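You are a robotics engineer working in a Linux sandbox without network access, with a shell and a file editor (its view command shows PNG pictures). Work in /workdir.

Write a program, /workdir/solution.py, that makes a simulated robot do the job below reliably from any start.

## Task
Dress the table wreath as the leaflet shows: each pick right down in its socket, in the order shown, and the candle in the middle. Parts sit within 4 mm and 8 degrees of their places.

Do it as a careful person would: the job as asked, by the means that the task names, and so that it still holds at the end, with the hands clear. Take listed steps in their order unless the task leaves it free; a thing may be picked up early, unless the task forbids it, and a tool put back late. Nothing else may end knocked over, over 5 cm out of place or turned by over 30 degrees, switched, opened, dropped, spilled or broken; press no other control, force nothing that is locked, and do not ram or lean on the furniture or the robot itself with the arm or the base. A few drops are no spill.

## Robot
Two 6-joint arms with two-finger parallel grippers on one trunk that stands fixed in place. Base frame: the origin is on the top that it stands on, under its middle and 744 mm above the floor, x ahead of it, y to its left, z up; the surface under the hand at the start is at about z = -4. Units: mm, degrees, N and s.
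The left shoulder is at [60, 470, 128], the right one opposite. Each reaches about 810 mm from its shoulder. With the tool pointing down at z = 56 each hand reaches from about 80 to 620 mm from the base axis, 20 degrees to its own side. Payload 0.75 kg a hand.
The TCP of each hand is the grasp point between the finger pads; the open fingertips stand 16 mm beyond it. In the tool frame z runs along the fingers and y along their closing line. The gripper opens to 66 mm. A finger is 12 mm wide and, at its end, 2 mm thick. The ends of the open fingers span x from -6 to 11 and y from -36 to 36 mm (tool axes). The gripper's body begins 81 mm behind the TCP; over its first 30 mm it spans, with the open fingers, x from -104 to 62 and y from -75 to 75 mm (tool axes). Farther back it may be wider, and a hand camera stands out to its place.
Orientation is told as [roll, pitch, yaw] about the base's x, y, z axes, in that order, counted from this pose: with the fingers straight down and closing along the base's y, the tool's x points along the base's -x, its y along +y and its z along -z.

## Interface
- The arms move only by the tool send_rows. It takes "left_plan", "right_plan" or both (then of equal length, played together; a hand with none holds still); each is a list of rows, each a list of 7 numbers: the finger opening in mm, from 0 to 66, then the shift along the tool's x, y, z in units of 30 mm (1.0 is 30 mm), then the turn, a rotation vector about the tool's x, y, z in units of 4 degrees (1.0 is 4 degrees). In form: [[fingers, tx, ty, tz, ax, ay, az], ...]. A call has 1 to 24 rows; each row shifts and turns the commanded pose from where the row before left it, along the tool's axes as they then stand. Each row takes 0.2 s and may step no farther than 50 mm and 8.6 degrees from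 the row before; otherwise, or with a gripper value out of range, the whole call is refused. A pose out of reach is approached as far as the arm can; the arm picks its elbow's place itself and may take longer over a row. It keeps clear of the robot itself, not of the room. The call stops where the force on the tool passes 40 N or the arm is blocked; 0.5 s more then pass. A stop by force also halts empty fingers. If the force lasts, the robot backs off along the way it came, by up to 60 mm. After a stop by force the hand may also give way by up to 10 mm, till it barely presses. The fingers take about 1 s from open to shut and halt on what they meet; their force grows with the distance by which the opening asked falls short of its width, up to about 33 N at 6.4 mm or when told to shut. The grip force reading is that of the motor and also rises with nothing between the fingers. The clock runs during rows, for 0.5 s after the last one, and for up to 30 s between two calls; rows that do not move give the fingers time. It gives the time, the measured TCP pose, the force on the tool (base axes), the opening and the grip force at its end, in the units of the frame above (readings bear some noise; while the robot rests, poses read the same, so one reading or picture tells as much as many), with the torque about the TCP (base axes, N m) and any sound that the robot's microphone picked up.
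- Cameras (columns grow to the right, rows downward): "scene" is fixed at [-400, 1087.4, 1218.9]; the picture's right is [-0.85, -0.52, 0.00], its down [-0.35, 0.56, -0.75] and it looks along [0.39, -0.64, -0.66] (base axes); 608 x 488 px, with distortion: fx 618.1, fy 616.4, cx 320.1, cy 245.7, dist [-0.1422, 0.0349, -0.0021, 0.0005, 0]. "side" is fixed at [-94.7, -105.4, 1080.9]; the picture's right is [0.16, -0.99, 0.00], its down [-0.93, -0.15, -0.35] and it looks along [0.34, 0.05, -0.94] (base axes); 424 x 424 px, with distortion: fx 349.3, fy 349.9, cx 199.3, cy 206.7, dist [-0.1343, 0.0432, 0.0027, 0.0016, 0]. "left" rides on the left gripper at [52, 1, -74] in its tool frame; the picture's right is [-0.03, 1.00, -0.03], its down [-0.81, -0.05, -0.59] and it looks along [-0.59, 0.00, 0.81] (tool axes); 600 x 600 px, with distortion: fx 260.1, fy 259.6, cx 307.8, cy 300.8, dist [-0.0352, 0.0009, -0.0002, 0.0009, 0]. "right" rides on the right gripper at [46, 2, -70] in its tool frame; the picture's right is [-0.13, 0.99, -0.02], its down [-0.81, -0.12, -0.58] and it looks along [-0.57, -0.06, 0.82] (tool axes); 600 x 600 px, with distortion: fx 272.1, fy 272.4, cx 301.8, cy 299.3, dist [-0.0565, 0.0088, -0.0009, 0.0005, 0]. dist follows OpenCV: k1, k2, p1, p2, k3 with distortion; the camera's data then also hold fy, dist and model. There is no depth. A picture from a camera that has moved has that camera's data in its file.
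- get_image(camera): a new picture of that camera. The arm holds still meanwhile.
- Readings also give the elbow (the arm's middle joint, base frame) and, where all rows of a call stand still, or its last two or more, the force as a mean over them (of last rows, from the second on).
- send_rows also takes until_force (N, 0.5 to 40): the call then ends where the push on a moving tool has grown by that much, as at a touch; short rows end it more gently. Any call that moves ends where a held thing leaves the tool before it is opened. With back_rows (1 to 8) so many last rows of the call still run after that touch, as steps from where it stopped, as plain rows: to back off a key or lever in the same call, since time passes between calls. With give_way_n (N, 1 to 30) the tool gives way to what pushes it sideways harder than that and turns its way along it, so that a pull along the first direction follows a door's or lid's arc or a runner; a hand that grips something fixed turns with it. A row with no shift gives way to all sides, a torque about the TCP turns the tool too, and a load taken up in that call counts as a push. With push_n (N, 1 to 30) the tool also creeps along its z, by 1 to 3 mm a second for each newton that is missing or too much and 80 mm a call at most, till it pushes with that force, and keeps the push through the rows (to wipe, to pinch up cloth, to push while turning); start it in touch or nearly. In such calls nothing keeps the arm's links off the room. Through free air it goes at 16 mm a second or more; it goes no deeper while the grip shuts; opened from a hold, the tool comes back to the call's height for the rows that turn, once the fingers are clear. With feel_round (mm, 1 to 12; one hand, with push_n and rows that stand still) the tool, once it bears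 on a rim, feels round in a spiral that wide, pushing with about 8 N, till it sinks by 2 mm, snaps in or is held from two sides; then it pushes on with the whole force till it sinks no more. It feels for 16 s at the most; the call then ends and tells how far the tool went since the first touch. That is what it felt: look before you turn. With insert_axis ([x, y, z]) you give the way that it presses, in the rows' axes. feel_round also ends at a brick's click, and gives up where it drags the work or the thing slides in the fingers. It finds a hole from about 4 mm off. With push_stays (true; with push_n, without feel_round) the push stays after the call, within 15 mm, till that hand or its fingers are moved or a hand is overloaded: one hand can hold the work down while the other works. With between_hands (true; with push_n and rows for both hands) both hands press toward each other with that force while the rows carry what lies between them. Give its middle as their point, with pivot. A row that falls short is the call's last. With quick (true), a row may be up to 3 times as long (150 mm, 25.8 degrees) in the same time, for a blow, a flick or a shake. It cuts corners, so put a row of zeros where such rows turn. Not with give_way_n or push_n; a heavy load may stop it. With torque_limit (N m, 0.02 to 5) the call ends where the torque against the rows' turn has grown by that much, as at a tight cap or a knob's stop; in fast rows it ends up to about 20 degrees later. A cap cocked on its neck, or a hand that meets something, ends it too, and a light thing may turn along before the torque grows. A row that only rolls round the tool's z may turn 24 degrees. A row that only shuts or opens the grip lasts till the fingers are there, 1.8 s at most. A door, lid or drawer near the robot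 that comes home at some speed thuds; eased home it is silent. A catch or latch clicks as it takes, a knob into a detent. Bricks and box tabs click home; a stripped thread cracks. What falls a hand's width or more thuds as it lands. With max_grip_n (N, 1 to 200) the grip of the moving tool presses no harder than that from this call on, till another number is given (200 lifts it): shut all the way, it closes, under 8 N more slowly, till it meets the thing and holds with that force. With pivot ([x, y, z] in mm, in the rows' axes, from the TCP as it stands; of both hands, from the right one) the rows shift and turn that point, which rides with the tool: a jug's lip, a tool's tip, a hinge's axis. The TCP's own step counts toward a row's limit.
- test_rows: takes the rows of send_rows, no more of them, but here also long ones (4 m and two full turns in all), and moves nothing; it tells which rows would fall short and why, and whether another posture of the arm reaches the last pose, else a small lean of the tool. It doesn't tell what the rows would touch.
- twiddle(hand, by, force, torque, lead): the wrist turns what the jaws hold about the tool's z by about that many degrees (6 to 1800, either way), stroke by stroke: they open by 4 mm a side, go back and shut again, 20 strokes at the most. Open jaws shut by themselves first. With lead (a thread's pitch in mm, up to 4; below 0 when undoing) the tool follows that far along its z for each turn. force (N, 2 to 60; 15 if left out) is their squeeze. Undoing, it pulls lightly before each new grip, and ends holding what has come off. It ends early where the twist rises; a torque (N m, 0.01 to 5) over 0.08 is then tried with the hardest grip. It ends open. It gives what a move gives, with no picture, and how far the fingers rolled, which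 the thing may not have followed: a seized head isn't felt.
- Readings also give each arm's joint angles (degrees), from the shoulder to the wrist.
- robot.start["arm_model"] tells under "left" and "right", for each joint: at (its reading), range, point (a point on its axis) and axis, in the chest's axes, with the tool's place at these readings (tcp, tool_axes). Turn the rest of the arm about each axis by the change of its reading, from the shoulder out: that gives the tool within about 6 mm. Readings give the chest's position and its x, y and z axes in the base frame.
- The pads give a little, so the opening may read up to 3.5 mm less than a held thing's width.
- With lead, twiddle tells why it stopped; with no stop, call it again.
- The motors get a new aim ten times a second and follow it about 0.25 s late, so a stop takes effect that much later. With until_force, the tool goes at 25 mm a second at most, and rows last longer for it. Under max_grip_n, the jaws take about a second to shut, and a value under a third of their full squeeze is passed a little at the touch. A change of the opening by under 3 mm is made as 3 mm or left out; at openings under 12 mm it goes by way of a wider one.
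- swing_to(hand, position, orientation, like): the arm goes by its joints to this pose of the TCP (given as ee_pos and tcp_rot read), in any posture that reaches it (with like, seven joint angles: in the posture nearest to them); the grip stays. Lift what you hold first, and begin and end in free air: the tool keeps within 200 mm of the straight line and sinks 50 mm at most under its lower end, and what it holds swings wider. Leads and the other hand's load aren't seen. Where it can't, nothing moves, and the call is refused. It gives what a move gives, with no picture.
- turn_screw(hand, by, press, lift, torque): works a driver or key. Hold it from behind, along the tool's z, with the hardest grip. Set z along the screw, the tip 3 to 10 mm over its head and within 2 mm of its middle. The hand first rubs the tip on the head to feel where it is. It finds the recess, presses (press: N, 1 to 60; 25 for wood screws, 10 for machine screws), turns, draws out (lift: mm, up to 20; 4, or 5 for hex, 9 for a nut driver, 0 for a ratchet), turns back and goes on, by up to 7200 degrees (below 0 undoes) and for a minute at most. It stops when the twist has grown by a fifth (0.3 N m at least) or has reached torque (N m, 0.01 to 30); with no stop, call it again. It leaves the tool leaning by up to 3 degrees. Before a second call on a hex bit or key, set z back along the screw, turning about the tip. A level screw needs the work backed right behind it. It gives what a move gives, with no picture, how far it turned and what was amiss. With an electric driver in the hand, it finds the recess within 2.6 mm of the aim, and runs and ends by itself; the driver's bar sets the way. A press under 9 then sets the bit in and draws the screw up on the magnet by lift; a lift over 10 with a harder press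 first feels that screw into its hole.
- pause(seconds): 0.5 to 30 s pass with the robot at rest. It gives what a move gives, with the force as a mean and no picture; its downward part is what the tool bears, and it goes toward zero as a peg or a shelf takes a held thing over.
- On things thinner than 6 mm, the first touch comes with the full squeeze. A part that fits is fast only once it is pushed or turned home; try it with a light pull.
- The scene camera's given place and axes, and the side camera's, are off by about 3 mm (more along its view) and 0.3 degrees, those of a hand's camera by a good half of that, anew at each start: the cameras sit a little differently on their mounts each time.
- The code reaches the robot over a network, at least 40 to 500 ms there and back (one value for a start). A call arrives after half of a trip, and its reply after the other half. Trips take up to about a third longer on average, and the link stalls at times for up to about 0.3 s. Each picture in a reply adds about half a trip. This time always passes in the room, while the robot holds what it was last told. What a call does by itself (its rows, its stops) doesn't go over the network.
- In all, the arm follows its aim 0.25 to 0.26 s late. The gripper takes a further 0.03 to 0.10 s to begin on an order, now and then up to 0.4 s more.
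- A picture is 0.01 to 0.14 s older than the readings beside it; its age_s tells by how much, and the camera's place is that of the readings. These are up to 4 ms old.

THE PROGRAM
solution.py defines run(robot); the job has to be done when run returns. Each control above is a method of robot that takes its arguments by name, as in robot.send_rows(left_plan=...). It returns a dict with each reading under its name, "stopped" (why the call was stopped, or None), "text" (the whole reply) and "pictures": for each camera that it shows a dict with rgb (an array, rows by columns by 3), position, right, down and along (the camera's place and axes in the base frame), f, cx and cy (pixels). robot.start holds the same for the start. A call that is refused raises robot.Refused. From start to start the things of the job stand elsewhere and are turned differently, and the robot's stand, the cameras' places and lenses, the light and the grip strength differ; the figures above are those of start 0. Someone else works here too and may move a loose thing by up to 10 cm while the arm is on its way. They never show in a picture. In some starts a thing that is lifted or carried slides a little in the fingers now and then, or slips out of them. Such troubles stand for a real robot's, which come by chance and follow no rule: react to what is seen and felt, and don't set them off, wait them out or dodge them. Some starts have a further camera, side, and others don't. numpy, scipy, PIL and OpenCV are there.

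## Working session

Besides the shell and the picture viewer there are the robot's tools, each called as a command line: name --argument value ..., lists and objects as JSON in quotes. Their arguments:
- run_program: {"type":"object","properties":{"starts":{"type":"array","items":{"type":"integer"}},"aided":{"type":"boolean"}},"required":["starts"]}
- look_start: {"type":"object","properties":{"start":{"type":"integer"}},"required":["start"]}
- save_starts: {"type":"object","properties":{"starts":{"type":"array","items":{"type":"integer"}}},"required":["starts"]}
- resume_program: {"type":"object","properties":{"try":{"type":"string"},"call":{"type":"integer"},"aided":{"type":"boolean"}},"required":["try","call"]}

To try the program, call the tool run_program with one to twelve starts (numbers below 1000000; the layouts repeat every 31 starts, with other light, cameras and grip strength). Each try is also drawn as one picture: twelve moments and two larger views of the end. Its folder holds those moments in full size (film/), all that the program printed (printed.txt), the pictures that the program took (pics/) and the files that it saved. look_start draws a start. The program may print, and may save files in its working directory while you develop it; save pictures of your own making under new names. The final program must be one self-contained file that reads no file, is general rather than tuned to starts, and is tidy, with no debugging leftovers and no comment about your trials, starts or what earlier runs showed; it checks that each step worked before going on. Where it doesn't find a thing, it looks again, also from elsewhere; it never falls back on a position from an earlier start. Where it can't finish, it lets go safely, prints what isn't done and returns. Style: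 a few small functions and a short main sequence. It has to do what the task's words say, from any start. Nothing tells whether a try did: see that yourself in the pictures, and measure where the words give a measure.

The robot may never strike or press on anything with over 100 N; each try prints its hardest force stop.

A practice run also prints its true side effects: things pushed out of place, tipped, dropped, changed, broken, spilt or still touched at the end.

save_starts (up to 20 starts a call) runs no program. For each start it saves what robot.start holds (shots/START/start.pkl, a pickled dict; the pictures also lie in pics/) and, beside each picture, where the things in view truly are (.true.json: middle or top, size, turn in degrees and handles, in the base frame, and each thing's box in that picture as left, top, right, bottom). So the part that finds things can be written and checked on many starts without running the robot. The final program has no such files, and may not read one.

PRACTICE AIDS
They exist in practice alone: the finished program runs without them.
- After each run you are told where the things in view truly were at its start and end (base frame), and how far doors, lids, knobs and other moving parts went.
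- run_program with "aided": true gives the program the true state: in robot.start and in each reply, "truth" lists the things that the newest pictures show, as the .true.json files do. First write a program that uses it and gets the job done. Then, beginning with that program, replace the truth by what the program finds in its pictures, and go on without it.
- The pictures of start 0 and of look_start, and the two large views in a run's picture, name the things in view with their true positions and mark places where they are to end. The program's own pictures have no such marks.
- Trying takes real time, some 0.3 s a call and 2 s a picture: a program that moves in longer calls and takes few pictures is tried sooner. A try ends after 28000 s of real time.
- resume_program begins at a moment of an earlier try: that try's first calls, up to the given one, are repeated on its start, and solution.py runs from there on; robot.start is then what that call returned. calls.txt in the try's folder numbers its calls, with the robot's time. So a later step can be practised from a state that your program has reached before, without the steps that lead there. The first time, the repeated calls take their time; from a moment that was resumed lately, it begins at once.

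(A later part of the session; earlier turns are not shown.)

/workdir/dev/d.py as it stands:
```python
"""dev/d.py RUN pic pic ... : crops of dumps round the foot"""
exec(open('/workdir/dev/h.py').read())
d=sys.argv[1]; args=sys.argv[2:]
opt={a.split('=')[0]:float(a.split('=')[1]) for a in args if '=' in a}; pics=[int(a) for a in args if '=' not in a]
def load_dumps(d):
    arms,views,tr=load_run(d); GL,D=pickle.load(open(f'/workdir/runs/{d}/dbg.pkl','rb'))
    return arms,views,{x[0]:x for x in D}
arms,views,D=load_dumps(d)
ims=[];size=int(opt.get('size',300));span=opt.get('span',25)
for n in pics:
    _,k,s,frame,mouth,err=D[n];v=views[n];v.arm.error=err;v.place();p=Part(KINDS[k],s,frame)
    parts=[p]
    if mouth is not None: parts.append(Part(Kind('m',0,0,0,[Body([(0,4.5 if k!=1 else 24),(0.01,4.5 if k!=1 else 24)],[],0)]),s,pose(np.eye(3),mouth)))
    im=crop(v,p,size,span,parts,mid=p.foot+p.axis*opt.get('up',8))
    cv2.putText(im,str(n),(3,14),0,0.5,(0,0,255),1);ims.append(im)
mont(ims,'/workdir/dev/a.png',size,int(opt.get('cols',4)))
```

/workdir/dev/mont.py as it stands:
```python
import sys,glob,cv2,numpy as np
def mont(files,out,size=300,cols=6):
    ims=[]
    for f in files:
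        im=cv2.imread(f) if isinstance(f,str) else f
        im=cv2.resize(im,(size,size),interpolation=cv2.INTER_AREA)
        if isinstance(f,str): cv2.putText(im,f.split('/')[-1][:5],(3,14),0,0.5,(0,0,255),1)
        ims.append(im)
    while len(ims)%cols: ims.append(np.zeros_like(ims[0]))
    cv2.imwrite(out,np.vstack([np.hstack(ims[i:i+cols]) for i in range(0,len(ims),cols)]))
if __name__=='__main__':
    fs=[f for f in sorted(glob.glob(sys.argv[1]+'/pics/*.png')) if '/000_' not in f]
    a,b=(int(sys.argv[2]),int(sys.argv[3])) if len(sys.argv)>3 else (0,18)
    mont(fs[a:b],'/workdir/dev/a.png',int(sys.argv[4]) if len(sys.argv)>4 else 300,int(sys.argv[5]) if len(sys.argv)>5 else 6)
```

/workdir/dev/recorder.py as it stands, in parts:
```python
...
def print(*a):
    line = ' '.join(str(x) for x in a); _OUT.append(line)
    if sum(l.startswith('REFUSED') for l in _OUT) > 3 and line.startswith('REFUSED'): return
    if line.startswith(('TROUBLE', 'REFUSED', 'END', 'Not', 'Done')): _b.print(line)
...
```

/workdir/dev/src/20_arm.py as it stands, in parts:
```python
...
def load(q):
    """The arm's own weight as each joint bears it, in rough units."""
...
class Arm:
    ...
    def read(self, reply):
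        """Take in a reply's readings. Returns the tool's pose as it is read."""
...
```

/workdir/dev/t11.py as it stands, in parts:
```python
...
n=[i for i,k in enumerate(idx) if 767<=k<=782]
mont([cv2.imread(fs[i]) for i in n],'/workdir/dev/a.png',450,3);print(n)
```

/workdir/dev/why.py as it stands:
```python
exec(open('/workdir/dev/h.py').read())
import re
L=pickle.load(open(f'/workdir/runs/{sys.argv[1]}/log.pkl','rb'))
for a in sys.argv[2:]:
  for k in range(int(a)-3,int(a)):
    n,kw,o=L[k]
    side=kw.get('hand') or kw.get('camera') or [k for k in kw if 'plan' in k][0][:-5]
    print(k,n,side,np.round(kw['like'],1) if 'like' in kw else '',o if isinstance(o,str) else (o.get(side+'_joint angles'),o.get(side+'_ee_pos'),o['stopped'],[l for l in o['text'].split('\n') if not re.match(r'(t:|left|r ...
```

run_program --starts '[113,105,101,120,133,142,149,157]' --aided false

```text
start 113: the program ran to its end; ended at 931 s after 749 calls; force stops 0; side effects: none; picture: runs/020_start113/film.png
truly, at the start (base frame, mm): straw wreath middle [339.0, -23.0, 21.0], turned -91.0 degrees; pumpkin pick middle [601.0, -261.0, 29.0], turned -66.0 degrees; pine cone pick middle [275.0, -339.0, 43.0], turned -151.0 degrees; gourd pick middle [333.0, 191.0, 36.0], turned 41.0 degrees; heather pick middle [417.0, -222.0, 49.0], turned 36.0 degrees; pumpkin pick middle [354.0, -324.0, 34.0], turned -108.0 degrees; pine cone pick middle [324.0, 277.0, 43.0], turned -13.0 degrees; gourd pick middle [259.0, -254.0, 36.0], turned -113.0 degrees; heather pick middle [412.0, 198.0, 49.0], turned -164.0 degrees; pumpkin pick middle [96.0, 170.0, 29.0], turned -72.0 degrees; pine cone pick middle [404.0, 286.0, 43.0], turned -85.0 degrees; gourd pick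 middle [320.0, -445.0, 31.0], turned 82.0 degrees; heather pick middle [340.0, -237.0, 49.0], turned 1.0 degrees; pillar candle middle [79.0, 336.0, 37.0], turned 115.0 degrees; pick holder middle [329.0, 234.0, 9.0], turned -84.0 degrees; pick holder middle [346.0, -282.0, 9.0], turned -79.0 degrees
truly, at the end (base frame, mm): straw wreath middle [339.0, -23.0, 21.0], turned -91.0 degrees; pumpkin pick middle [238.0, 38.0, 51.0], turned -106.0 degrees; pine cone pick middle [398.0, -126.0, 60.0], turned -80.0 degrees; gourd pick middle [341.0, 96.0, 53.0], turned 9.0 degrees; heather pick middle [458.0, -24.0, 67.0], turned 116.0 degrees; pumpkin pick middle [337.0, -141.0, 51.0], turned 112.0 degrees; pine cone pick middle [401.0, 78.0, 60.0], turned 94.0 degrees; gourd pick middle [237.0, -79.0, 53.0], turned 66.0 degrees; heather pick middle [283.0, 81.0, 67.0], turned 180.0 degrees; pumpkin pick middle [442.0, 34.0, 51.0], turned 14.0 degrees; pine cone pick middle [222.0, -20.0, 60.0], turned -94.0 degrees; gourd pick middle [440.0, -83.0, 53.0], turned 74.0 degrees; heather pick middle [280.0, -123.0, 67.0], turned -113.0 degrees; pillar candle middle [339.0, -22.0, 59.0], turned -121.0 degrees; pick holder middle [346.0, -282.0, 9.0], turned -80.0 degrees; pick holder middle [328.0, 234.0, 9.0], turned -83.0 degrees
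Done: the wreath is dressed.

start 105: the program ran to its end; ended at 977 s after 773 calls; force stops 0; side effects: none; picture: runs/020_start105/film.png
truly, at the start (base frame, mm): straw wreath middle [393.0, -50.0, 26.0], turned -93.0 degrees; pumpkin pick middle [199.0, 154.0, 35.0], turned -158.0 degrees; pine cone pick middle [185.0, -235.0, 17.0], turned 7.0 degrees; gourd pick middle [468.0, -378.0, 41.0], turned 166.0 degrees; heather pick middle [473.0, -289.0, 55.0], turned 5.0 degrees; pumpkin pick middle [387.0, -373.0, 39.0], turned 73.0 degrees; pine cone pick middle [377.0, 277.0, 48.0], turned 92.0 degrees; gourd pick middle [250.0, -320.0, 37.0], turned -96.0 degrees; heather pick middle [548.0, 179.0, 12.0], turned -36.0 degrees; pumpkin pick middle [397.0, 192.0, 39.0], turned 45.0 degrees; pine cone pick middle [456.0, 295.0, 48.0], turned 110.0 degrees; gourd pick middle [284.0, 182.0, 35.0], turned -91.0 degrees; heather pick middle [395.0, -285.0, 55.0], turned -14.0 degrees; pillar candle middle [367.0, -442.0, 42.0], turned -161.0 degrees; pick holder middle [390.0, -330.0, 14.0], turned -93.0 degrees; pick holder middle [387.0, 235.0, 14.0], turned -77.0 degrees
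truly, at the end (base frame, mm): straw wreath middle [393.0, -50.0, 26.0], turned -93.0 degrees; pumpkin pick middle [293.0, 16.0, 56.0], turned 85.0 degrees; pine cone pick middle [446.0, -156.0, 66.0], turned 82.0 degrees; gourd pick middle [491.0, -115.0, 58.0], turned 172.0 degrees; heather pick middle [340.0, 58.0, 72.0], turned 108.0 degrees; pumpkin pick middle [386.0, -168.0, 56.0], turned -19.0 degrees; pine cone pick middle [274.0, -41.0, 66.0], turned -61.0 degrees; gourd pick middle [285.0, -102.0, 58.0], turned -108.0 degrees; heather pick middle [513.0, -56.0, 72.0], turned 24.0 degrees; pumpkin pick middle [500.0, 3.0, 56.0], turned -40.0 degrees; pine cone pick middle [457.0, 49.0, 66.0], turned 59.0 degrees; gourd pick middle [400.0, 69.0, 58.0], turned -118.0 degrees; heather pick middle [328.0, -147.0, 72.0], turned -137.0 degrees; pillar candle middle [393.0, -51.0, 64.0], turned 19.0 degrees; pick holder middle [390.0, -330.0, 14.0], turned -94.0 degrees; pick holder middle [387.0, 235.0, 14.0], turned -77.0 degrees
Done: the wreath is dressed.

start 101: the program ran to its end; ended at 1338 s after 825 calls; force stops 0; side effects: none; picture: runs/020_start101/film.png
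truly, at the start (base frame, mm): straw wreath middle [252.0, -1.0, 20.0], turned -100.0 degrees; pumpkin pick middle [33.0, 295.0, 28.0], turned -65.0 degrees; pine cone pick middle [216.0, 206.0, 41.0], turned -83.0 degrees; gourd pick middle [186.0, -309.0, 34.0], turned 106.0 degrees; heather pick middle [386.0, -216.0, 22.0], turned -60.0 degrees; pumpkin pick middle [285.0, 298.0, 32.0], turned 96.0 degrees; pine cone pick middle [207.0, 289.0, 41.0], turned 147.0 degrees; gourd pick middle [2.0, -164.0, 30.0], turned -143.0 degrees; heather pick middle [407.0, 315.0, 6.0], turned 44.0 degrees; pumpkin pick middle [422.0, -337.0, 28.0], turned 159.0 degrees; pine cone pick middle [138.0, 198.0, 41.0], turned 55.0 degrees; gourd pick middle [264.0, -300.0, 34.0], turned 176.0 degrees; heather pick middle [258.0, -220.0, 48.0], turned -13.0 degrees; pillar candle middle [306.0, -475.0, 36.0], turned 157.0 degrees; leaflet middle [540.0, 11.0, 137.0], turned -87.0 degrees; pick holder middle [259.0, -259.0, 8.0], turned -84.0 degrees
truly, at the end (base frame, mm): straw wreath middle [252.0, -1.0, 20.0], turned -100.0 degrees; pumpkin pick middle [361.0, 38.0, 49.0], turned 70.0 degrees; pine cone pick middle [326.0, 88.0, 58.0], turned 75.0 degrees; gourd pick middle [273.0, 112.0, 51.0], turned -16.0 degrees; heather pick middle [213.0, 106.0, 64.0], turned 142.0 degrees; pumpkin pick middle [164.0, 73.0, 49.0], turned 113.0 degrees; pine cone pick middle [291.0, -110.0, 58.0], turned -171.0 degrees; gourd pick middle [144.0, -39.0, 51.0], turned 158.0 degrees; heather pick middle [179.0, -89.0, 64.0], turned -168.0 degrees; pumpkin pick middle [232.0, -115.0, 49.0], turned 59.0 degrees; pine cone pick middle [139.0, 19.0, 58.0], turned 101.0 degrees; gourd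 pick middle [340.0, -76.0, 51.0], turned 55.0 degrees; heather pick middle [364.0, -22.0, 64.0], turned -42.0 degrees; pillar candle middle [252.0, 0.0, 57.0], turned 178.0 degrees; pick holder middle [259.0, -259.0, 8.0], turned -84.0 degrees; pick holder middle [211.0, 249.0, 8.0], turned -84.0 degrees
TROUBLE 635 stopped in row 12 (left hand): the held thing left the tool; the commanded pose is now the measured one
TROUBLE 637 the heather has left the hand
Done: the wreath is dressed.

start 120: the program ran to its end; ended at 1070 s after 827 calls; force stops 0; side effects: none; picture: runs/020_start120/film.png
truly, at the start (base frame, mm): straw wreath middle [348.0, 6.0, 19.0], turned -83.0 degrees; pumpkin pick middle [434.0, 295.0, 32.0], turned 102.0 degrees; pine cone pick middle [239.0, -257.0, 35.0], turned -125.0 degrees; gourd pick middle [362.0, 326.0, 33.0], turned 140.0 degrees; heather pick middle [453.0, -257.0, 26.0], turned -83.0 degrees; pumpkin pick middle [328.0, -292.0, 32.0], turned -44.0 degrees; pine cone pick middle [290.0, 358.0, 41.0], turned -18.0 degrees; gourd pick middle [117.0, -66.0, 29.0], turned 73.0 degrees; heather pick middle [512.0, 195.0, 5.0], turned 12.0 degrees; pumpkin pick middle [507.0, -333.0, 21.0], turned -79.0 degrees; pine cone pick middle [328.0, 250.0, 41.0], turned -2.0 degrees; gourd pick middle [236.0, 322.0, 29.0], turned 42.0 degrees; heather pick middle [335.0, -211.0, 47.0], turned -13.0 degrees; pillar candle middle [315.0, -376.0, 35.0], turned 131.0 degrees; pick holder middle [330.0, -251.0, 7.0], turned -93.0 degrees; pick holder middle [345.0, 288.0, 7.0], turned -114.0 degrees
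truly, at the end (base frame, mm): straw wreath middle [348.0, 6.0, 19.0], turned -83.0 degrees; pumpkin pick middle [439.0, 77.0, 48.0], turned 142.0 degrees; pine cone pick middle [417.0, -86.0, 57.0], turned -122.0 degrees; gourd pick middle [256.0, -64.0, 50.0], turned -120.0 degrees; heather pick middle [302.0, -100.0, 64.0], turned 172.0 degrees; pumpkin pick middle [363.0, -108.0, 48.0], turned 141.0 degrees; pine cone pick middle [391.0, 113.0, 57.0], turned -81.0 degrees; gourd pick middle [454.0, -38.0, 50.0], turned 5.0 degrees; heather pick middle [461.0, 22.0, 64.0], turned -21.0 degrees; pumpkin pick middle [241.0, 51.0, 48.0], turned -68.0 degrees; pine cone pick middle [234.0, -8.0, 57.0], turned -151.0 degrees; gourd pick middle [334.0, 120.0, 50.0], turned -8.0 degrees; heather pick middle [278.0, 97.0, 64.0], turned -103.0 degrees; pillar candle middle [347.0, 5.0, 56.0], turned 34.0 degrees; pick holder middle [345.0, 288.0, 7.0], turned -114.0 degrees; pick holder middle [325.0, -248.0, 7.0], turned -93.0 degrees
Done: the wreath is dressed.

start 133: the program ran to its end; ended at 1456 s after 983 calls; force stops 0; side effects: none; picture: runs/020_start133/film.png
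truly, at the start (base frame, mm): straw wreath middle [322.0, -24.0, 16.0], turned -89.0 degrees; pumpkin pick middle [231.0, 423.0, 23.0], turned 3.0 degrees; pine cone pick middle [190.0, -309.0, 8.0], turned 126.0 degrees; gourd pick middle [401.0, 277.0, 28.0], turned 123.0 degrees; heather pick middle [497.0, -181.0, 4.0], turned 23.0 degrees; pumpkin pick middle [318.0, 217.0, 27.0], turned 3.0 degrees; pine cone pick middle [332.0, 290.0, 35.0], turned -42.0 degrees; gourd pick middle [580.0, -168.0, 25.0], turned -13.0 degrees; heather pick middle [384.0, 204.0, 40.0], turned 168.0 degrees; pumpkin pick middle [148.0, 170.0, 23.0], turned -48.0 degrees; pine cone pick middle [343.0, -287.0, 35.0], turned 19.0 degrees; gourd pick middle [152.0, -240.0, 25.0], turned -171.0 degrees; heather pick middle [339.0, -211.0, 40.0], turned -5.0 degrees; pillar candle middle [401.0, -383.0, 30.0], turned -111.0 degrees; pick holder middle [325.0, 254.0, 5.0], turned -101.0 degrees; pick holder middle [340.0, -250.0, 5.0], turned -85.0 degrees
truly, at the end (base frame, mm): straw wreath middle [322.0, -24.0, 16.0], turned -89.0 degrees; pumpkin pick middle [232.0, 26.0, 42.0], turned 123.0 degrees; pine cone pick middle [220.0, -26.0, 50.0], turned 138.0 degrees; gourd pick middle [235.0, -77.0, 43.0], turned 137.0 degrees; heather pick middle [423.0, -21.0, 55.0], turned 132.0 degrees; pumpkin pick middle [410.0, 29.0, 42.0], turned -133.0 degrees; pine cone pick middle [371.0, 65.0, 50.0], turned -95.0 degrees; gourd pick middle [320.0, 78.0, 43.0], turned 42.0 degrees; heather pick middle [271.0, -115.0, 55.0], turned 103.0 degrees; pumpkin pick middle [324.0, -126.0, 42.0], turned -147.0 degrees; pine cone pick middle [375.0, -112.0, 50.0], turned -28.0 degrees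; gourd pick middle [412.0, -73.0, 43.0], turned -40.0 degrees; heather pick middle [268.0, 64.0, 55.0], turned 23.0 degrees; pillar candle middle [322.0, -25.0, 48.0], turned 171.0 degrees; pick holder middle [323.0, 255.0, 5.0], turned -101.0 degrees; pick holder middle [340.0, -251.0, 5.0], turned -85.0 degrees
TROUBLE 274 the gourd is not where it was
TROUBLE 390 the gourd is not right down in its place
Done: the wreath is dressed.

start 142: the program ran to its end; ended at 1069 s after 790 calls; force stops 0; side effects: none; picture: runs/020_start142/film.png
truly, at the start (base frame, mm): straw wreath middle [351.0, 31.0, 25.0], turned -82.0 degrees; pumpkin pick middle [156.0, 230.0, 33.0], turned 127.0 degrees; pine cone pick middle [147.0, -281.0, 15.0], turned 14.0 degrees; gourd pick middle [357.0, 258.0, 39.0], turned -122.0 degrees; heather pick middle [394.0, -241.0, 53.0], turned 7.0 degrees; pumpkin pick middle [278.0, 272.0, 38.0], turned -158.0 degrees; pine cone pick middle [372.0, 342.0, 47.0], turned 43.0 degrees; gourd pick middle [84.0, -164.0, 35.0], turned -159.0 degrees; heather pick middle [507.0, 149.0, 11.0], turned 28.0 degrees; pumpkin pick middle [285.0, -291.0, 38.0], turned 18.0 degrees; pine cone pick middle [519.0, 270.0, 14.0], turned 99.0 degrees; gourd pick middle [359.0, -322.0, 39.0], turned 21.0 degrees; heather pick middle [322.0, -210.0, 53.0], turned -33.0 degrees; pillar candle middle [197.0, -452.0, 41.0], turned 102.0 degrees; pick holder middle [364.0, 300.0, 13.0], turned -100.0 degrees; pick holder middle [303.0, -251.0, 13.0], turned -113.0 degrees
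truly, at the end (base frame, mm): straw wreath middle [351.0, 31.0, 25.0], turned -82.0 degrees; pumpkin pick middle [442.0, 104.0, 55.0], turned -168.0 degrees; pine cone pick middle [424.0, -63.0, 64.0], turned 83.0 degrees; gourd pick middle [334.0, 146.0, 56.0], turned -146.0 degrees; heather pick middle [278.0, 124.0, 70.0], turned -25.0 degrees; pumpkin pick middle [241.0, 74.0, 55.0], turned 36.0 degrees; pine cone pick middle [234.0, 12.0, 64.0], turned 41.0 degrees; gourd pick middle [259.0, -42.0, 56.0], turned 147.0 degrees; heather pick middle [468.0, 49.0, 70.0], turned -39.0 degrees; pumpkin pick middle [368.0, -86.0, 55.0], turned 53.0 degrees; pine cone pick middle [395.0, 140.0, 64.0], turned -99.0 degrees; gourd pick middle [460.0, -13.0, 56.0], turned -28.0 degrees; heather pick middle [307.0, -79.0, 70.0], turned 0.0 degrees; pillar candle middle [352.0, 30.0, 62.0], turned 68.0 degrees; pick holder middle [363.0, 301.0, 13.0], turned -100.0 degrees; pick holder middle [302.0, -251.0, 13.0], turned -113.0 degrees
Done: the wreath is dressed.

start 149: the program ran to its end; ended at 977 s after 790 calls; force stops 0; side effects: none; picture: runs/020_start149/film.png
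truly, at the start (base frame, mm): straw wreath middle [396.0, 28.0, 17.0], turned -86.0 degrees; pumpkin pick middle [157.0, 236.0, 25.0], turned -178.0 degrees; pine cone pick middle [178.0, -235.0, 9.0], turned -162.0 degrees; gourd pick middle [359.0, 240.0, 30.0], turned 154.0 degrees; heather pick middle [520.0, -236.0, 43.0], turned 45.0 degrees; pumpkin pick middle [440.0, -307.0, 29.0], turned -78.0 degrees; pine cone pick middle [352.0, 316.0, 37.0], turned -98.0 degrees; gourd pick middle [376.0, -223.0, 30.0], turned 81.0 degrees; heather pick middle [430.0, 244.0, 43.0], turned -165.0 degrees; pumpkin pick middle [512.0, -314.0, 29.0], turned -24.0 degrees; pine cone pick middle [502.0, 333.0, 9.0], turned -2.0 degrees; gourd pick middle [68.0, 326.0, 26.0], turned -29.0 degrees; heather pick middle [450.0, -229.0, 43.0], turned -16.0 degrees; pillar candle middle [463.0, -451.0, 32.0], turned -83.0 degrees; pick holder middle [355.0, 278.0, 6.0], turned -85.0 degrees; pick holder middle [444.0, -269.0, 6.0], turned -96.0 degrees
truly, at the end (base frame, mm): straw wreath middle [396.0, 28.0, 17.0], turned -86.0 degrees; pumpkin pick middle [484.0, 87.0, 44.0], turned 63.0 degrees; pine cone pick middle [455.0, -60.0, 52.0], turned 74.0 degrees; gourd pick middle [389.0, 133.0, 46.0], turned 122.0 degrees; heather pick middle [338.0, 116.0, 58.0], turned 118.0 degrees; pumpkin pick middle [302.0, 74.0, 44.0], turned -168.0 degrees; pine cone pick middle [443.0, 123.0, 52.0], turned -144.0 degrees; gourd pick middle [491.0, -18.0, 46.0], turned 163.0 degrees; heather pick middle [500.0, 35.0, 58.0], turned 114.0 degrees; pumpkin pick middle [403.0, -78.0, 44.0], turned -109.0 degrees; pine cone pick middle [291.0, 20.0, 52.0], turned -38.0 degrees; gourd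 pick middle [308.0, -31.0, 46.0], turned -108.0 degrees; heather pick middle [349.0, -66.0, 58.0], turned 10.0 degrees; pillar candle middle [396.0, 27.0, 51.0], turned -6.0 degrees; pick holder middle [355.0, 278.0, 6.0], turned -85.0 degrees; pick holder middle [444.0, -269.0, 6.0], turned -96.0 degrees
Done: the wreath is dressed.

start 157: the program ran to its end; ended at 1099 s after 890 calls; force stops 0; side effects: none; picture: runs/020_start157/film.png
truly, at the start (base frame, mm): straw wreath middle [253.0, -32.0, 23.0], turned -92.0 degrees; pumpkin pick middle [46.0, -282.0, 31.0], turned -95.0 degrees; pine cone pick middle [415.0, -304.0, 43.0], turned 65.0 degrees; gourd pick middle [248.0, 184.0, 36.0], turned -53.0 degrees; heather pick middle [397.0, -226.0, 49.0], turned 41.0 degrees; pumpkin pick middle [342.0, -323.0, 35.0], turned 94.0 degrees; pine cone pick middle [236.0, 263.0, 43.0], turned 145.0 degrees; gourd pick middle [354.0, -493.0, 32.0], turned -96.0 degrees; heather pick middle [322.0, 198.0, 49.0], turned -158.0 degrees; pumpkin pick middle [310.0, 275.0, 35.0], turned -56.0 degrees; pine cone pick middle [269.0, -341.0, 43.0], turned -140.0 degrees; gourd pick middle [62.0, 170.0, 32.0], turned 113.0 degrees; heather pick middle [325.0, -247.0, 49.0], turned 4.0 degrees; pillar candle middle [-6.0, 225.0, 38.0], turned -171.0 degrees; pick holder middle [242.0, 224.0, 11.0], turned -81.0 degrees; leaflet middle [550.0, 134.0, 125.0], turned -73.0 degrees
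truly, at the end (base frame, mm): straw wreath middle [253.0, -32.0, 23.0], turned -92.0 degrees; pumpkin pick middle [350.0, 20.0, 51.0], turned 136.0 degrees; pine cone pick middle [304.0, -130.0, 59.0], turned -33.0 degrees; gourd pick middle [257.0, 79.0, 52.0], turned -88.0 degrees; heather pick middle [202.0, 65.0, 65.0], turned 151.0 degrees; pumpkin pick middle [249.0, -141.0, 51.0], turned 41.0 degrees; pine cone pick middle [311.0, 62.0, 59.0], turned 102.0 degrees; gourd pick middle [346.0, -90.0, 52.0], turned -81.0 degrees; heather pick middle [194.0, -126.0, 65.0], turned -152.0 degrees; pumpkin pick middle [160.0, 27.0, 51.0], turned -80.0 degrees; pine cone pick middle [143.0, -28.0, 59.0], turned -160.0 degrees; gourd pick middle [155.0, -83.0, 52.0], turned 162.0 degrees; heather pick middle [364.0, -37.0, 65.0], turned -11.0 degrees; pillar candle middle [254.0, -31.0, 58.0], turned -102.0 degrees; pick holder middle [332.0, -284.0, 11.0], turned -76.0 degrees; pick holder middle [242.0, 224.0, 11.0], turned -81.0 degrees
Done: the wreath is dressed.
```

```bash
cd /workdir; ls runs/020_start101 runs/020_start101/film; for s in 113 105 101 120 133 142 149 157; do echo $s retries $(grep -c RETRY runs/020_start$s/out.txt) moves $(grep -c ^MOVE runs/020_start$s/out.txt) $(tail -1 runs/020_start$s/out.txt); done; grep -B16 -A12 "^TROUBLE 635" runs/020_start101/out.txt | cut -c1-200; echo; grep -B24 -A8 "^TROUBLE 390" runs/020_start133/out.txt | cut -c1-200
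```

```text
runs/020_start101:
calls.txt
dbg.pkl
film
film.png
log.pkl
out.txt
pics
printed.txt
solution.py

runs/020_start101/film:
00_0s.png
01_39s.png
02_89s.png
03_157s.png
04_221s.png
05_305s.png
06_482s.png
07_664s.png
08_819s.png
09_958s.png
10_1179s.png
11_1338s.png
113 retries 2 moves 13 wall 853 cpu 91
105 retries 2 moves 14 wall 928 cpu 114
101 retries 1 moves 14 wall 1139 cpu 121
120 retries 2 moves 17 wall 997 cpu 124
133 retries 1 moves 18 wall 1193 cpu 141
142 retries 1 moves 16 wall 949 cpu 104
149 retries 4 moves 13 wall 899 cpu 87
157 retries 9 moves 13 wall 1043 cpu 115
      step [1.3 0.5 1.4] [1.5 3.3 3.3]
      step [1.5 0.2 1.1] [2.5 3.2 4.3]
      step [1.7 0.1 1.9] [2.6 1.9 5.9]
      step [1.7 1.4 4.1] [0.9 4.  9.1]
      held [-2.1  3.  -3.6] [37.1 15.4 65.6] moved [ 2.1  0.6 -1.5] 0.49  pic107
    left [ 0.4 -1.7 -0.1] [0.  0.1 1. ] 0.55 
  costs [[999.0]]
MOVE heather left -> None lean 103 cost 62 call 614
    close [-1.  -0.1  3.4] [ 0.7 -0.7  0.2] 0.62 
      step [ 1.1 -0.   1.5] 
      step [-0.3  0.3  0.7] 
      step [ 0.1  0.2 -0.4] 
      step [-0.2 -0.5 -0.4] 
    at [-0.  -0.2 -0.1] 0.73
      step [ 0.2 -0.3  0.4] 
    gripped 37.10494853790515
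TROUBLE 635 stopped in row 12 (left hand): the held thing left the tool; the commanded pose is now the measured one
Trouble: stopped in row 12 (left hand): the held thing left the tool; the commanded pose is now the measured one.
TROUBLE 637 the heather has left the hand
Trouble: the heather has left the hand.
  found pumpkin [([237.0, -111.0, 63.0], 2, 0.78), ([363.0, 44.0, 63.0], 1, 0.73), ([166.0, 75.0, 63.0], 1, 0.84)]
  found candle [([255.0, 3.0, 58.0], 0, 0.52)]
  found gourd [([147.0, -37.0, 64.0], 3, 0.78), ([344.0, -71.0, 63.0], 1, 0.8), ([274.0, 116.0, 64.0], 1, 0.75)]
  found pine cone [([328.0, 94.0, 75.0], 2, 0.75), ([142.0, 22.0, 75.0], 2, 0.75), ([296.0, -106.0, 75.0], 3, 0.68)]
  found heather [([368.0, -18.0, 96.0], 2, 0.67), ([213.0, 110.0, 98.0], 1, 0.61), ([321.0, 455.0, 13.0], 77, 0.72)]
  costs [[7.6]]
MOVE heather left -> 11 lean 46 cost 8 call 713
    close [1.6 0.3 2.7] [-0.8 -0.6  0.2] 0.69 
      step [-1.1 -0.3  0.3] 

    at [ 0.6 -0.4  1.4] 0.46
      step [ 0.5 -0.4 -0.2] 
    gripped 35.312139581481375
      held [ 0.9 -0.7 -0. ] [29.9  2.7 31.3] moved [-1.7  2.4  1.1] 0.51  pic80
      step [ 0.6 -0.6 -0.5] 
      step [ 0.  -0.2  0.2] 
      step [-0.3  0.5 -0.1] 
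      follow [1 2 3 9] [-0.8 -1.9  0. ] 0.03 [0.3 0.5 1.  0.5]
      held [ 1.  -0.7 -0.4] [30.9  2.8 30.2] moved [ 0.9  0.2 -1.2] 0.4  pic81
      step [ 0.4 -0.3 -0.3] 
      step [-0.4 -0.5 -0.1] 
      step [-0.2 -0.1 -0.3] 
      step [-0.6 -0.3 -0.5] 
      step [ 0.4 -0.4 -0.3] 
      step [0.1 0.2 1.1] 
      step [ 0.3  0.5 -0.1] [1.6 0.3 2.5]
      step [ 0.1  0.6 -0.3] [1.1 1.7 3.1]
      step [0.  1.3 1.9] [-0.9  0.3  5.1]
      step [-0.1  1.3  2.4] [0.6 0.1 5. ]
      step [0.  0.9 0.7] [0.5 1.4 2.2]
      step [0.2 1.  0.9] [0.5 0.4 4.3]
      step [0.7 1.8 2.4] [3.2 1.7 8.6]
      held [ 0.3 -0.9 -0.8] [28.8  4.2 30.9] moved [-1.2  1.5 -0.5] 0.35  pic82
    left [-0.5  0.8  2.5] [ 0. -0.  1.] 0.14 
TROUBLE 390 the gourd is not right down in its place
Trouble: the gourd is not right down in its place.
  found pumpkin [([323.0, -126.0, 51.0], 1, 0.85), ([229.0, 26.0, 52.0], 0, 0.8), ([407.0, 31.0, 51.0], 1, 0.79)]
  found candle [([319.0, -24.0, 47.0], 0, 0.66)]
  found gourd [([395.0, 278.0, 36.0], 1, 0.83), ([123.0, -155.0, 11.0], 134, 0.78), ([412.0, -79.0, 68.0], 13, 0.71)]
  found pine cone [([200.0, -302.0, 9.0], 80, 0.85), ([344.0, -287.0, 47.0], 5, 0.73), ([327.0, 292.0, 46.0], 4, 0.7)]
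  found heather [([376.0, 207.0, 63.0], 6, 0.69), ([341.0, -208.0, 64.0], 5, 0.64), ([503.0, -202.0, 7.0], 75, 0.7)]
  costs [[5.5, 3.9, 3.9], [999.0, 999.0, 999.0], [2.1, 2.0, 2.6]]
MOVE gourd right -> 6 lean 33 cost 2 call 464
```

View /workdir/runs/020_start101/film.png

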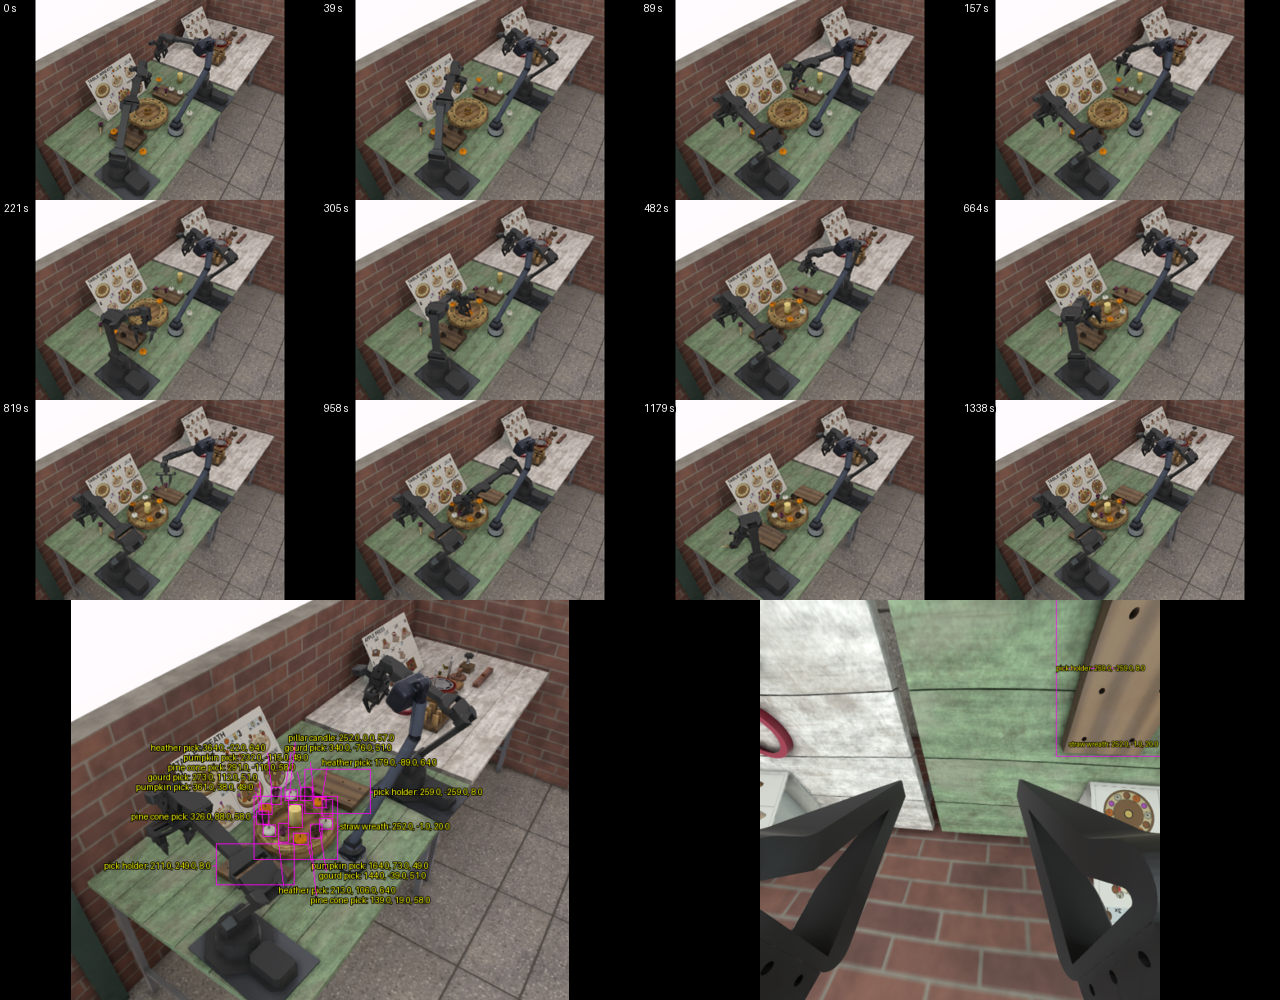

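```bash
cd /workdir; cat > dev/p.py <<'E'
"""dev/p.py RUN:i,j ... raw pictures"""
exec(open('/workdir/dev/h.py').read())
ims=[];opt={a.split('=')[0]:int(a.split('=')[1]) for a in sys.argv[1:] if '=' in a}
for a in sys.argv[1:]:
    if '=' in a: continue
    d,ix=a.split(':');fs=[f for f in sorted(glob.glob(f'/workdir/runs/{d}/pics/*.png'),key=lambda f:int(os.path.basename(f).split('_')[0])) if '/000_' not in f]
    for i in ix.split(','):
        im=cv2.imread(fs[int(i)]);cv2.putText(im,f'{d} {i}',(3,590),0,0.8,(0,0,255),2);ims.append(im)
mont(ims,'/workdir/dev/a.png',opt.get('size',450),opt.get('cols',3))
E
python3 dev/p.py 020_start133:81,82,83 020_start101:109,110,111; python3 dev/why.py 020_start101 635 637 | cut -c1-300
```

```text
632 send_rows left  ([15.4, 10.3, 0.0, 125.5, 44.5, 25.7, 115.9], [431.3, 304.5, 25.0], None, [])
633 send_rows left  ([15.5, 3.8, 0.0, 122.7, 34.9, 33.4, 127.1], [429.5, 302.4, 73.3], None, [])
634 send_rows left  ([-4.6, 13.0, 0.0, 108.5, 21.3, 72.6, 51.2], [403.6, 428.2, 67.6], 'stopped in row 12 (left hand): the held thing left the tool; the commanded pose is now the measured one', ['stopped in row 12 (left hand): the held thing left the tool; the commanded pose is now the measured one'
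634 send_rows left  ([-4.6, 13.0, 0.0, 108.5, 21.3, 72.6, 51.2], [403.6, 428.2, 67.6], 'stopped in row 12 (left hand): the held thing left the tool; the commanded pose is now the measured one', ['stopped in row 12 (left hand): the held thing left the tool; the commanded pose is now the measured one'
635 send_rows left  ([-4.6, 11.2, 0.0, 106.4, 20.8, 77.0, 52.8], [402.4, 428.2, 89.7], None, [])
636 send_rows left  ([10.7, 8.9, 0.0, 111.9, -1.5, 66.4, -14.4], [392.9, 411.8, 63.6], None, [])
```

View /workdir/dev/a.png

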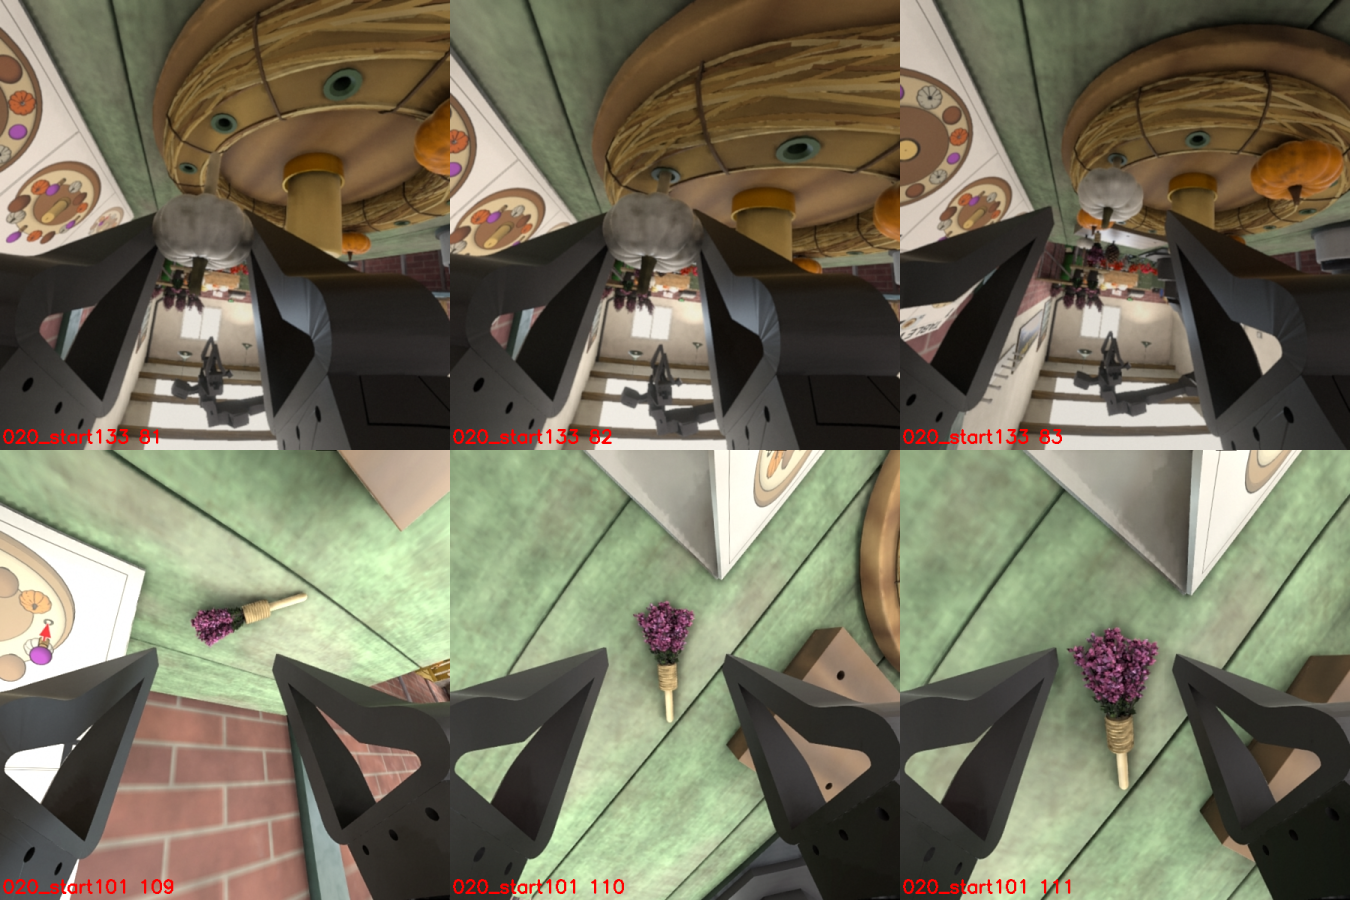

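```bash
cd /workdir; grep -H "^TROUBLE.*left the" runs/0*/out.txt | cut -c1-130; cat > dev/t21.py <<'E'
import pickle,glob,re,numpy as np,sys
np.set_printoptions(precision=1,suppress=True,linewidth=200)
R={}
for d in sorted(glob.glob('/workdir/runs/'+sys.argv[1])):
    L=pickle.load(open(d+'/log.pkl','rb'))
    M=[(int(l.split()[-1]),l) for l in open(d+'/out.txt') if l.startswith('MOVE')]
    for (c,l),(c2,_) in zip(M,M[1:]+[(len(L),'')]):
        side='left' if ' left ' in l else 'right';kind=l.split()[1];ops=[];shut=False
        for n,kw,o in L[c:c2]:
            if isinstance(o,str): continue
            if side+'_plan' in kw:
                if shut and kw[side+'_plan'][0][0]>0: break
                shut=kw[side+'_plan'][0][0]==0
            if shut and side+'_opening' in o: ops.append((o[side+'_opening'],o[side+'_finger_force']))
        if ops:
            ops=np.array(ops);R.setdefault(kind,[]).append((ops[0,0],ops[0,0]-ops[:,0].min(),np.median(ops[:,1])))
            if ops[0,0]-ops[:,0].min()>3: print(d[-13:],l.strip(),ops[:6,0],ops[-1],ops[:3,1])
for k,v in R.items(): v=np.array(v);print(k,len(v),np.percentile(v[:,0],[0,10,50,90,100]),np.percentile(v[:,1],[50,90,100]),np.percentile(v[:,2],[0,50,100]))
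E
python3 dev/t21.py '0[12][7890]_*' 2>&1 | tail -30
```

```text
runs/018_start3/out.txt:TROUBLE 915 stopped in row 9 (left hand): the held thing left the tool; the commanded pose is now the meas
runs/018_start3/out.txt:TROUBLE 916 the heather has left the hand
runs/020_start101/out.txt:TROUBLE 635 stopped in row 12 (left hand): the held thing left the tool; the commanded pose is now the m
runs/020_start101/out.txt:TROUBLE 637 the heather has left the hand
Traceback (most recent call last):
  File "/workdir/dev/t21.py", line 5, in <module>
    L=pickle.load(open(d+'/log.pkl','rb'))
                  ~~~~^^^^^^^^^^^^^^^^^^^
FileNotFoundError: [Errno 2] No such file or directory: '/workdir/runs/017_start7/log.pkl'
```

```bash
cd /workdir; python3 dev/t21.py '0[12][890]_*' 2>&1 | tail -30; python3 - <<'E'
import pickle
for d,ks in (('018_start3',range(910,917)),('020_start101',range(631,638))):
    L=pickle.load(open(f'/workdir/runs/{d}/log.pkl','rb'))
    for k in ks:
        o=L[k][2];print(k,L[k][0],o.get('t'),o.get('left_opening'),o.get('left_finger_force'),o.get('left_ee_pos'),len(L[k][1].get('left_plan',[])),[l for l in o['text'].split('\n') if 'sound' in l or 'thud' in l])
E
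```

```text
ns/018_start3 MOVE heather left -> None lean 105 cost 73 call 899 [33.4 10.3  0. ] [ 0.  12.2] [12.3  0.  12.2]
/020_start101 MOVE heather left -> None lean 103 cost 62 call 614 [38.8 38.8 13.9  0.   0. ] [0. 7.] [13.1 12.4  0. ]
pumpkin 97 [37.5 40.  43.5 45.1 47. ] [0.  0.6 2.9] [10.8 12.5 13.8]
candle 23 [40.  41.5 45.1 46.6 46.8] [0.  0.  0.3] [13. 15. 16.]
gourd 72 [32.9 36.2 39.2 41.2 43.3] [0.3 1.1 1.9] [ 7.8  8.7 10.4]
pine 93 [33.3 35.1 38.8 40.8 42.8] [0.  0.6 1.8] [12.2 14.6 16.3]
heather 88 [15.4 32.3 35.7 37.8 40.9] [ 0.   0.9 38.8] [ 7.  12.5 14.2]
910 swing_to 1537.0 42.3 0.0 [405.7, 138.4, 29.0] 0 []
911 get_image None None None None 0 []
912 swing_to 1538.8 42.3 0.1 [405.5, 137.6, 27.4] 0 []
913 send_rows 1540.7 33.4 12.3 [404.0, 138.8, 23.8] 3 []
914 send_rows 1544.2 10.3 0.0 [405.0, 138.8, 73.3] 9 []
915 send_rows 1546.3 0.0 12.2 [404.9, 139.3, 95.5] 6 []
916 send_rows 1548.0 12.0 0.1 [404.8, 139.4, 95.7] 3 []
631 swing_to 1000.6 61.5 0.1 [429.7, 304.2, 25.4] 0 []
632 send_rows 1003.3 38.8 13.1 [431.3, 304.5, 25.0] 3 []
633 send_rows 1006.0 38.8 12.4 [429.5, 302.4, 73.3] 9 []
634 send_rows 1009.8 13.9 0.0 [403.6, 428.2, 67.6] 12 []
635 send_rows 1011.9 0.0 6.0 [402.4, 428.2, 89.7] 6 []
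636 send_rows 1015.8 0.0 7.0 [392.9, 411.8, 63.6] 14 []
637 send_rows 1017.5 12.1 0.1 [393.0, 411.5, 63.4] 3 []
```

```bash
cd /workdir; grep -E "^MOVE|RETRY|follow|held" runs/020_start157/out.txt | cut -c1-170 | grep -B4 RETRY | head -60; python3 dev/d.py 020_start157 $(grep RETRY runs/020_start157/out.txt | sed 's/.*pic//') size=260 cols=5 span=18 up=3
```

```text
MOVE pumpkin right -> 4 lean 33 cost 2 call 75
      held [-0.6  0.3  1.3] [21.  -0.3 40.8] moved [-4.  -0.7  3.1] 0.75  pic25
      follow [4 5 6 7] [-0.5 -0.2  0. ] -0.1 [0.1 0.2 0.6 0.7]
      held [-0.3  0.4  0.9] [20.7 -0.5 40.7] moved [-0.3 -0.2 -0. ] 0.57  pic26
      RETRY 5.1 view [-0.09, 0.6, -0.79] pic27
      held [-0.4  0.2  0.9] [21.  -0.2 40.6] moved [ 0.   0.1 -0.2] 0.77  pic28
      follow [4 5 6 7] [ 0.1 -0.2  0. ] 0.1 [0.  0.3 0.4 0.7]
      held [0.4 0.5 0.2] [23.5 -0.4 38.8] moved [ 2.5 -0.2 -1.8] 0.52  pic29
      RETRY 3.1 view [-0.12, 0.6, -0.79] pic30
      held [-0.5  0.4  1. ] [21.1 -0.2 40.6] moved [ 0.1  0.  -0. ] 0.77  pic31
      follow [4 5 6 7] [-0.1 -0.1  0. ] -0.06 [0.1 0.3 0.6 0.6]
      held [-0.2  0.5  0.7] [20.8 -0.5 40.6] moved [-0.3 -0.3  0. ] 0.58  pic32
      RETRY 3.1 view [-0.12, 0.6, -0.79] pic33
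      held [-0.3  0.2  0.6] [21.  -0.4 40.3] moved [-0.  -0.2 -0.3] 0.8  pic34
      follow [4 5 6 7] [-0.1  0.2  0. ] -0.04 [0.  0.3 0.5 0.4]
      held [-0.   0.5  0.4] [20.9 -0.4 40.3] moved [-0.1 -0.1 -0. ] 0.56  pic35
      RETRY 1.0 view [-0.09, 0.61, -0.79] pic36
--
MOVE gourd right -> 2 lean 33 cost 1 call 328
      held [ 0.7  0.7 -1.6] [24.6  1.6 37.7] moved [ 0.2  1.5 -0.9] 0.62  pic65
      follow [2 3] [-0.7 -0.5  0. ] -0.12 [0.  0.1]
      held [ 0.8  0.6 -1.8] [25.4  1.7 37.1] moved [ 0.8  0.1 -0.6] 0.35  pic66
      RETRY 5.8 view [-0.06, 0.62, -0.78] pic67
--
MOVE pine cone left -> 5 lean 33 cost 2 call 522
      held [ 0.3  0.3 -0.5] [36.6  1.  42.2] moved [ 6.3  0.  -4.7] 0.61  pic96
      follow [3 5] [0.3 1.  0. ] -0.34 [0.5 0. ]
      held [ 0.4  0.3 -1.1] [39.7  0.7 38.9] moved [ 3.1 -0.3 -3.3] 0.63  pic97
      RETRY 1.8 view [0.63, -0.08, -0.77] pic98
      held [ 0.3  0.3 -1. ] [39.2  0.9 39.3] moved [ 2.6 -0.1 -2.9] 0.63  pic99
      follow [3 5] [-0.  -0.1  0. ] 0.03 [0.1 0. ]
      held [ 0.6  0.3 -1.6] [41.2  0.8 37.1] moved [ 2.  -0.2 -2.3] 0.64  pic100
      RETRY 0.4 view [0.66, -0.06, -0.75] pic101
      held [ 0.6  0.3 -1.2] [42.2  0.9 36.4] moved [ 3.  -0.  -2.9] 0.75  pic102
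      follow [3 5] [-0.3 -0.   0. ] -0.0 [0.2 0. ]
      held [ 0.6  0.2 -1.8] [42.8 -0.5 35. ] moved [ 0.6 -1.4 -1.5] 0.68  pic103
      RETRY 1.0 view [0.68, -0.08, -0.73] pic104
--
MOVE heather right -> 7 lean 33 cost 1 call 667
      held [2.  0.5 0. ] [39.9 -0.2 67.1] moved [-3.2 -0.8  2.1] 0.69  pic119
      follow [7] [-0.  -0.3  0. ] 0.0 [0.]
      held [ 1.4 -0.5 -0.3] [41.3 -3.7 65.5] moved [ 1.4 -3.5 -1.5] 0.33  pic120
      RETRY 2.9 view [-0.22, 0.45, -0.87] pic121
```

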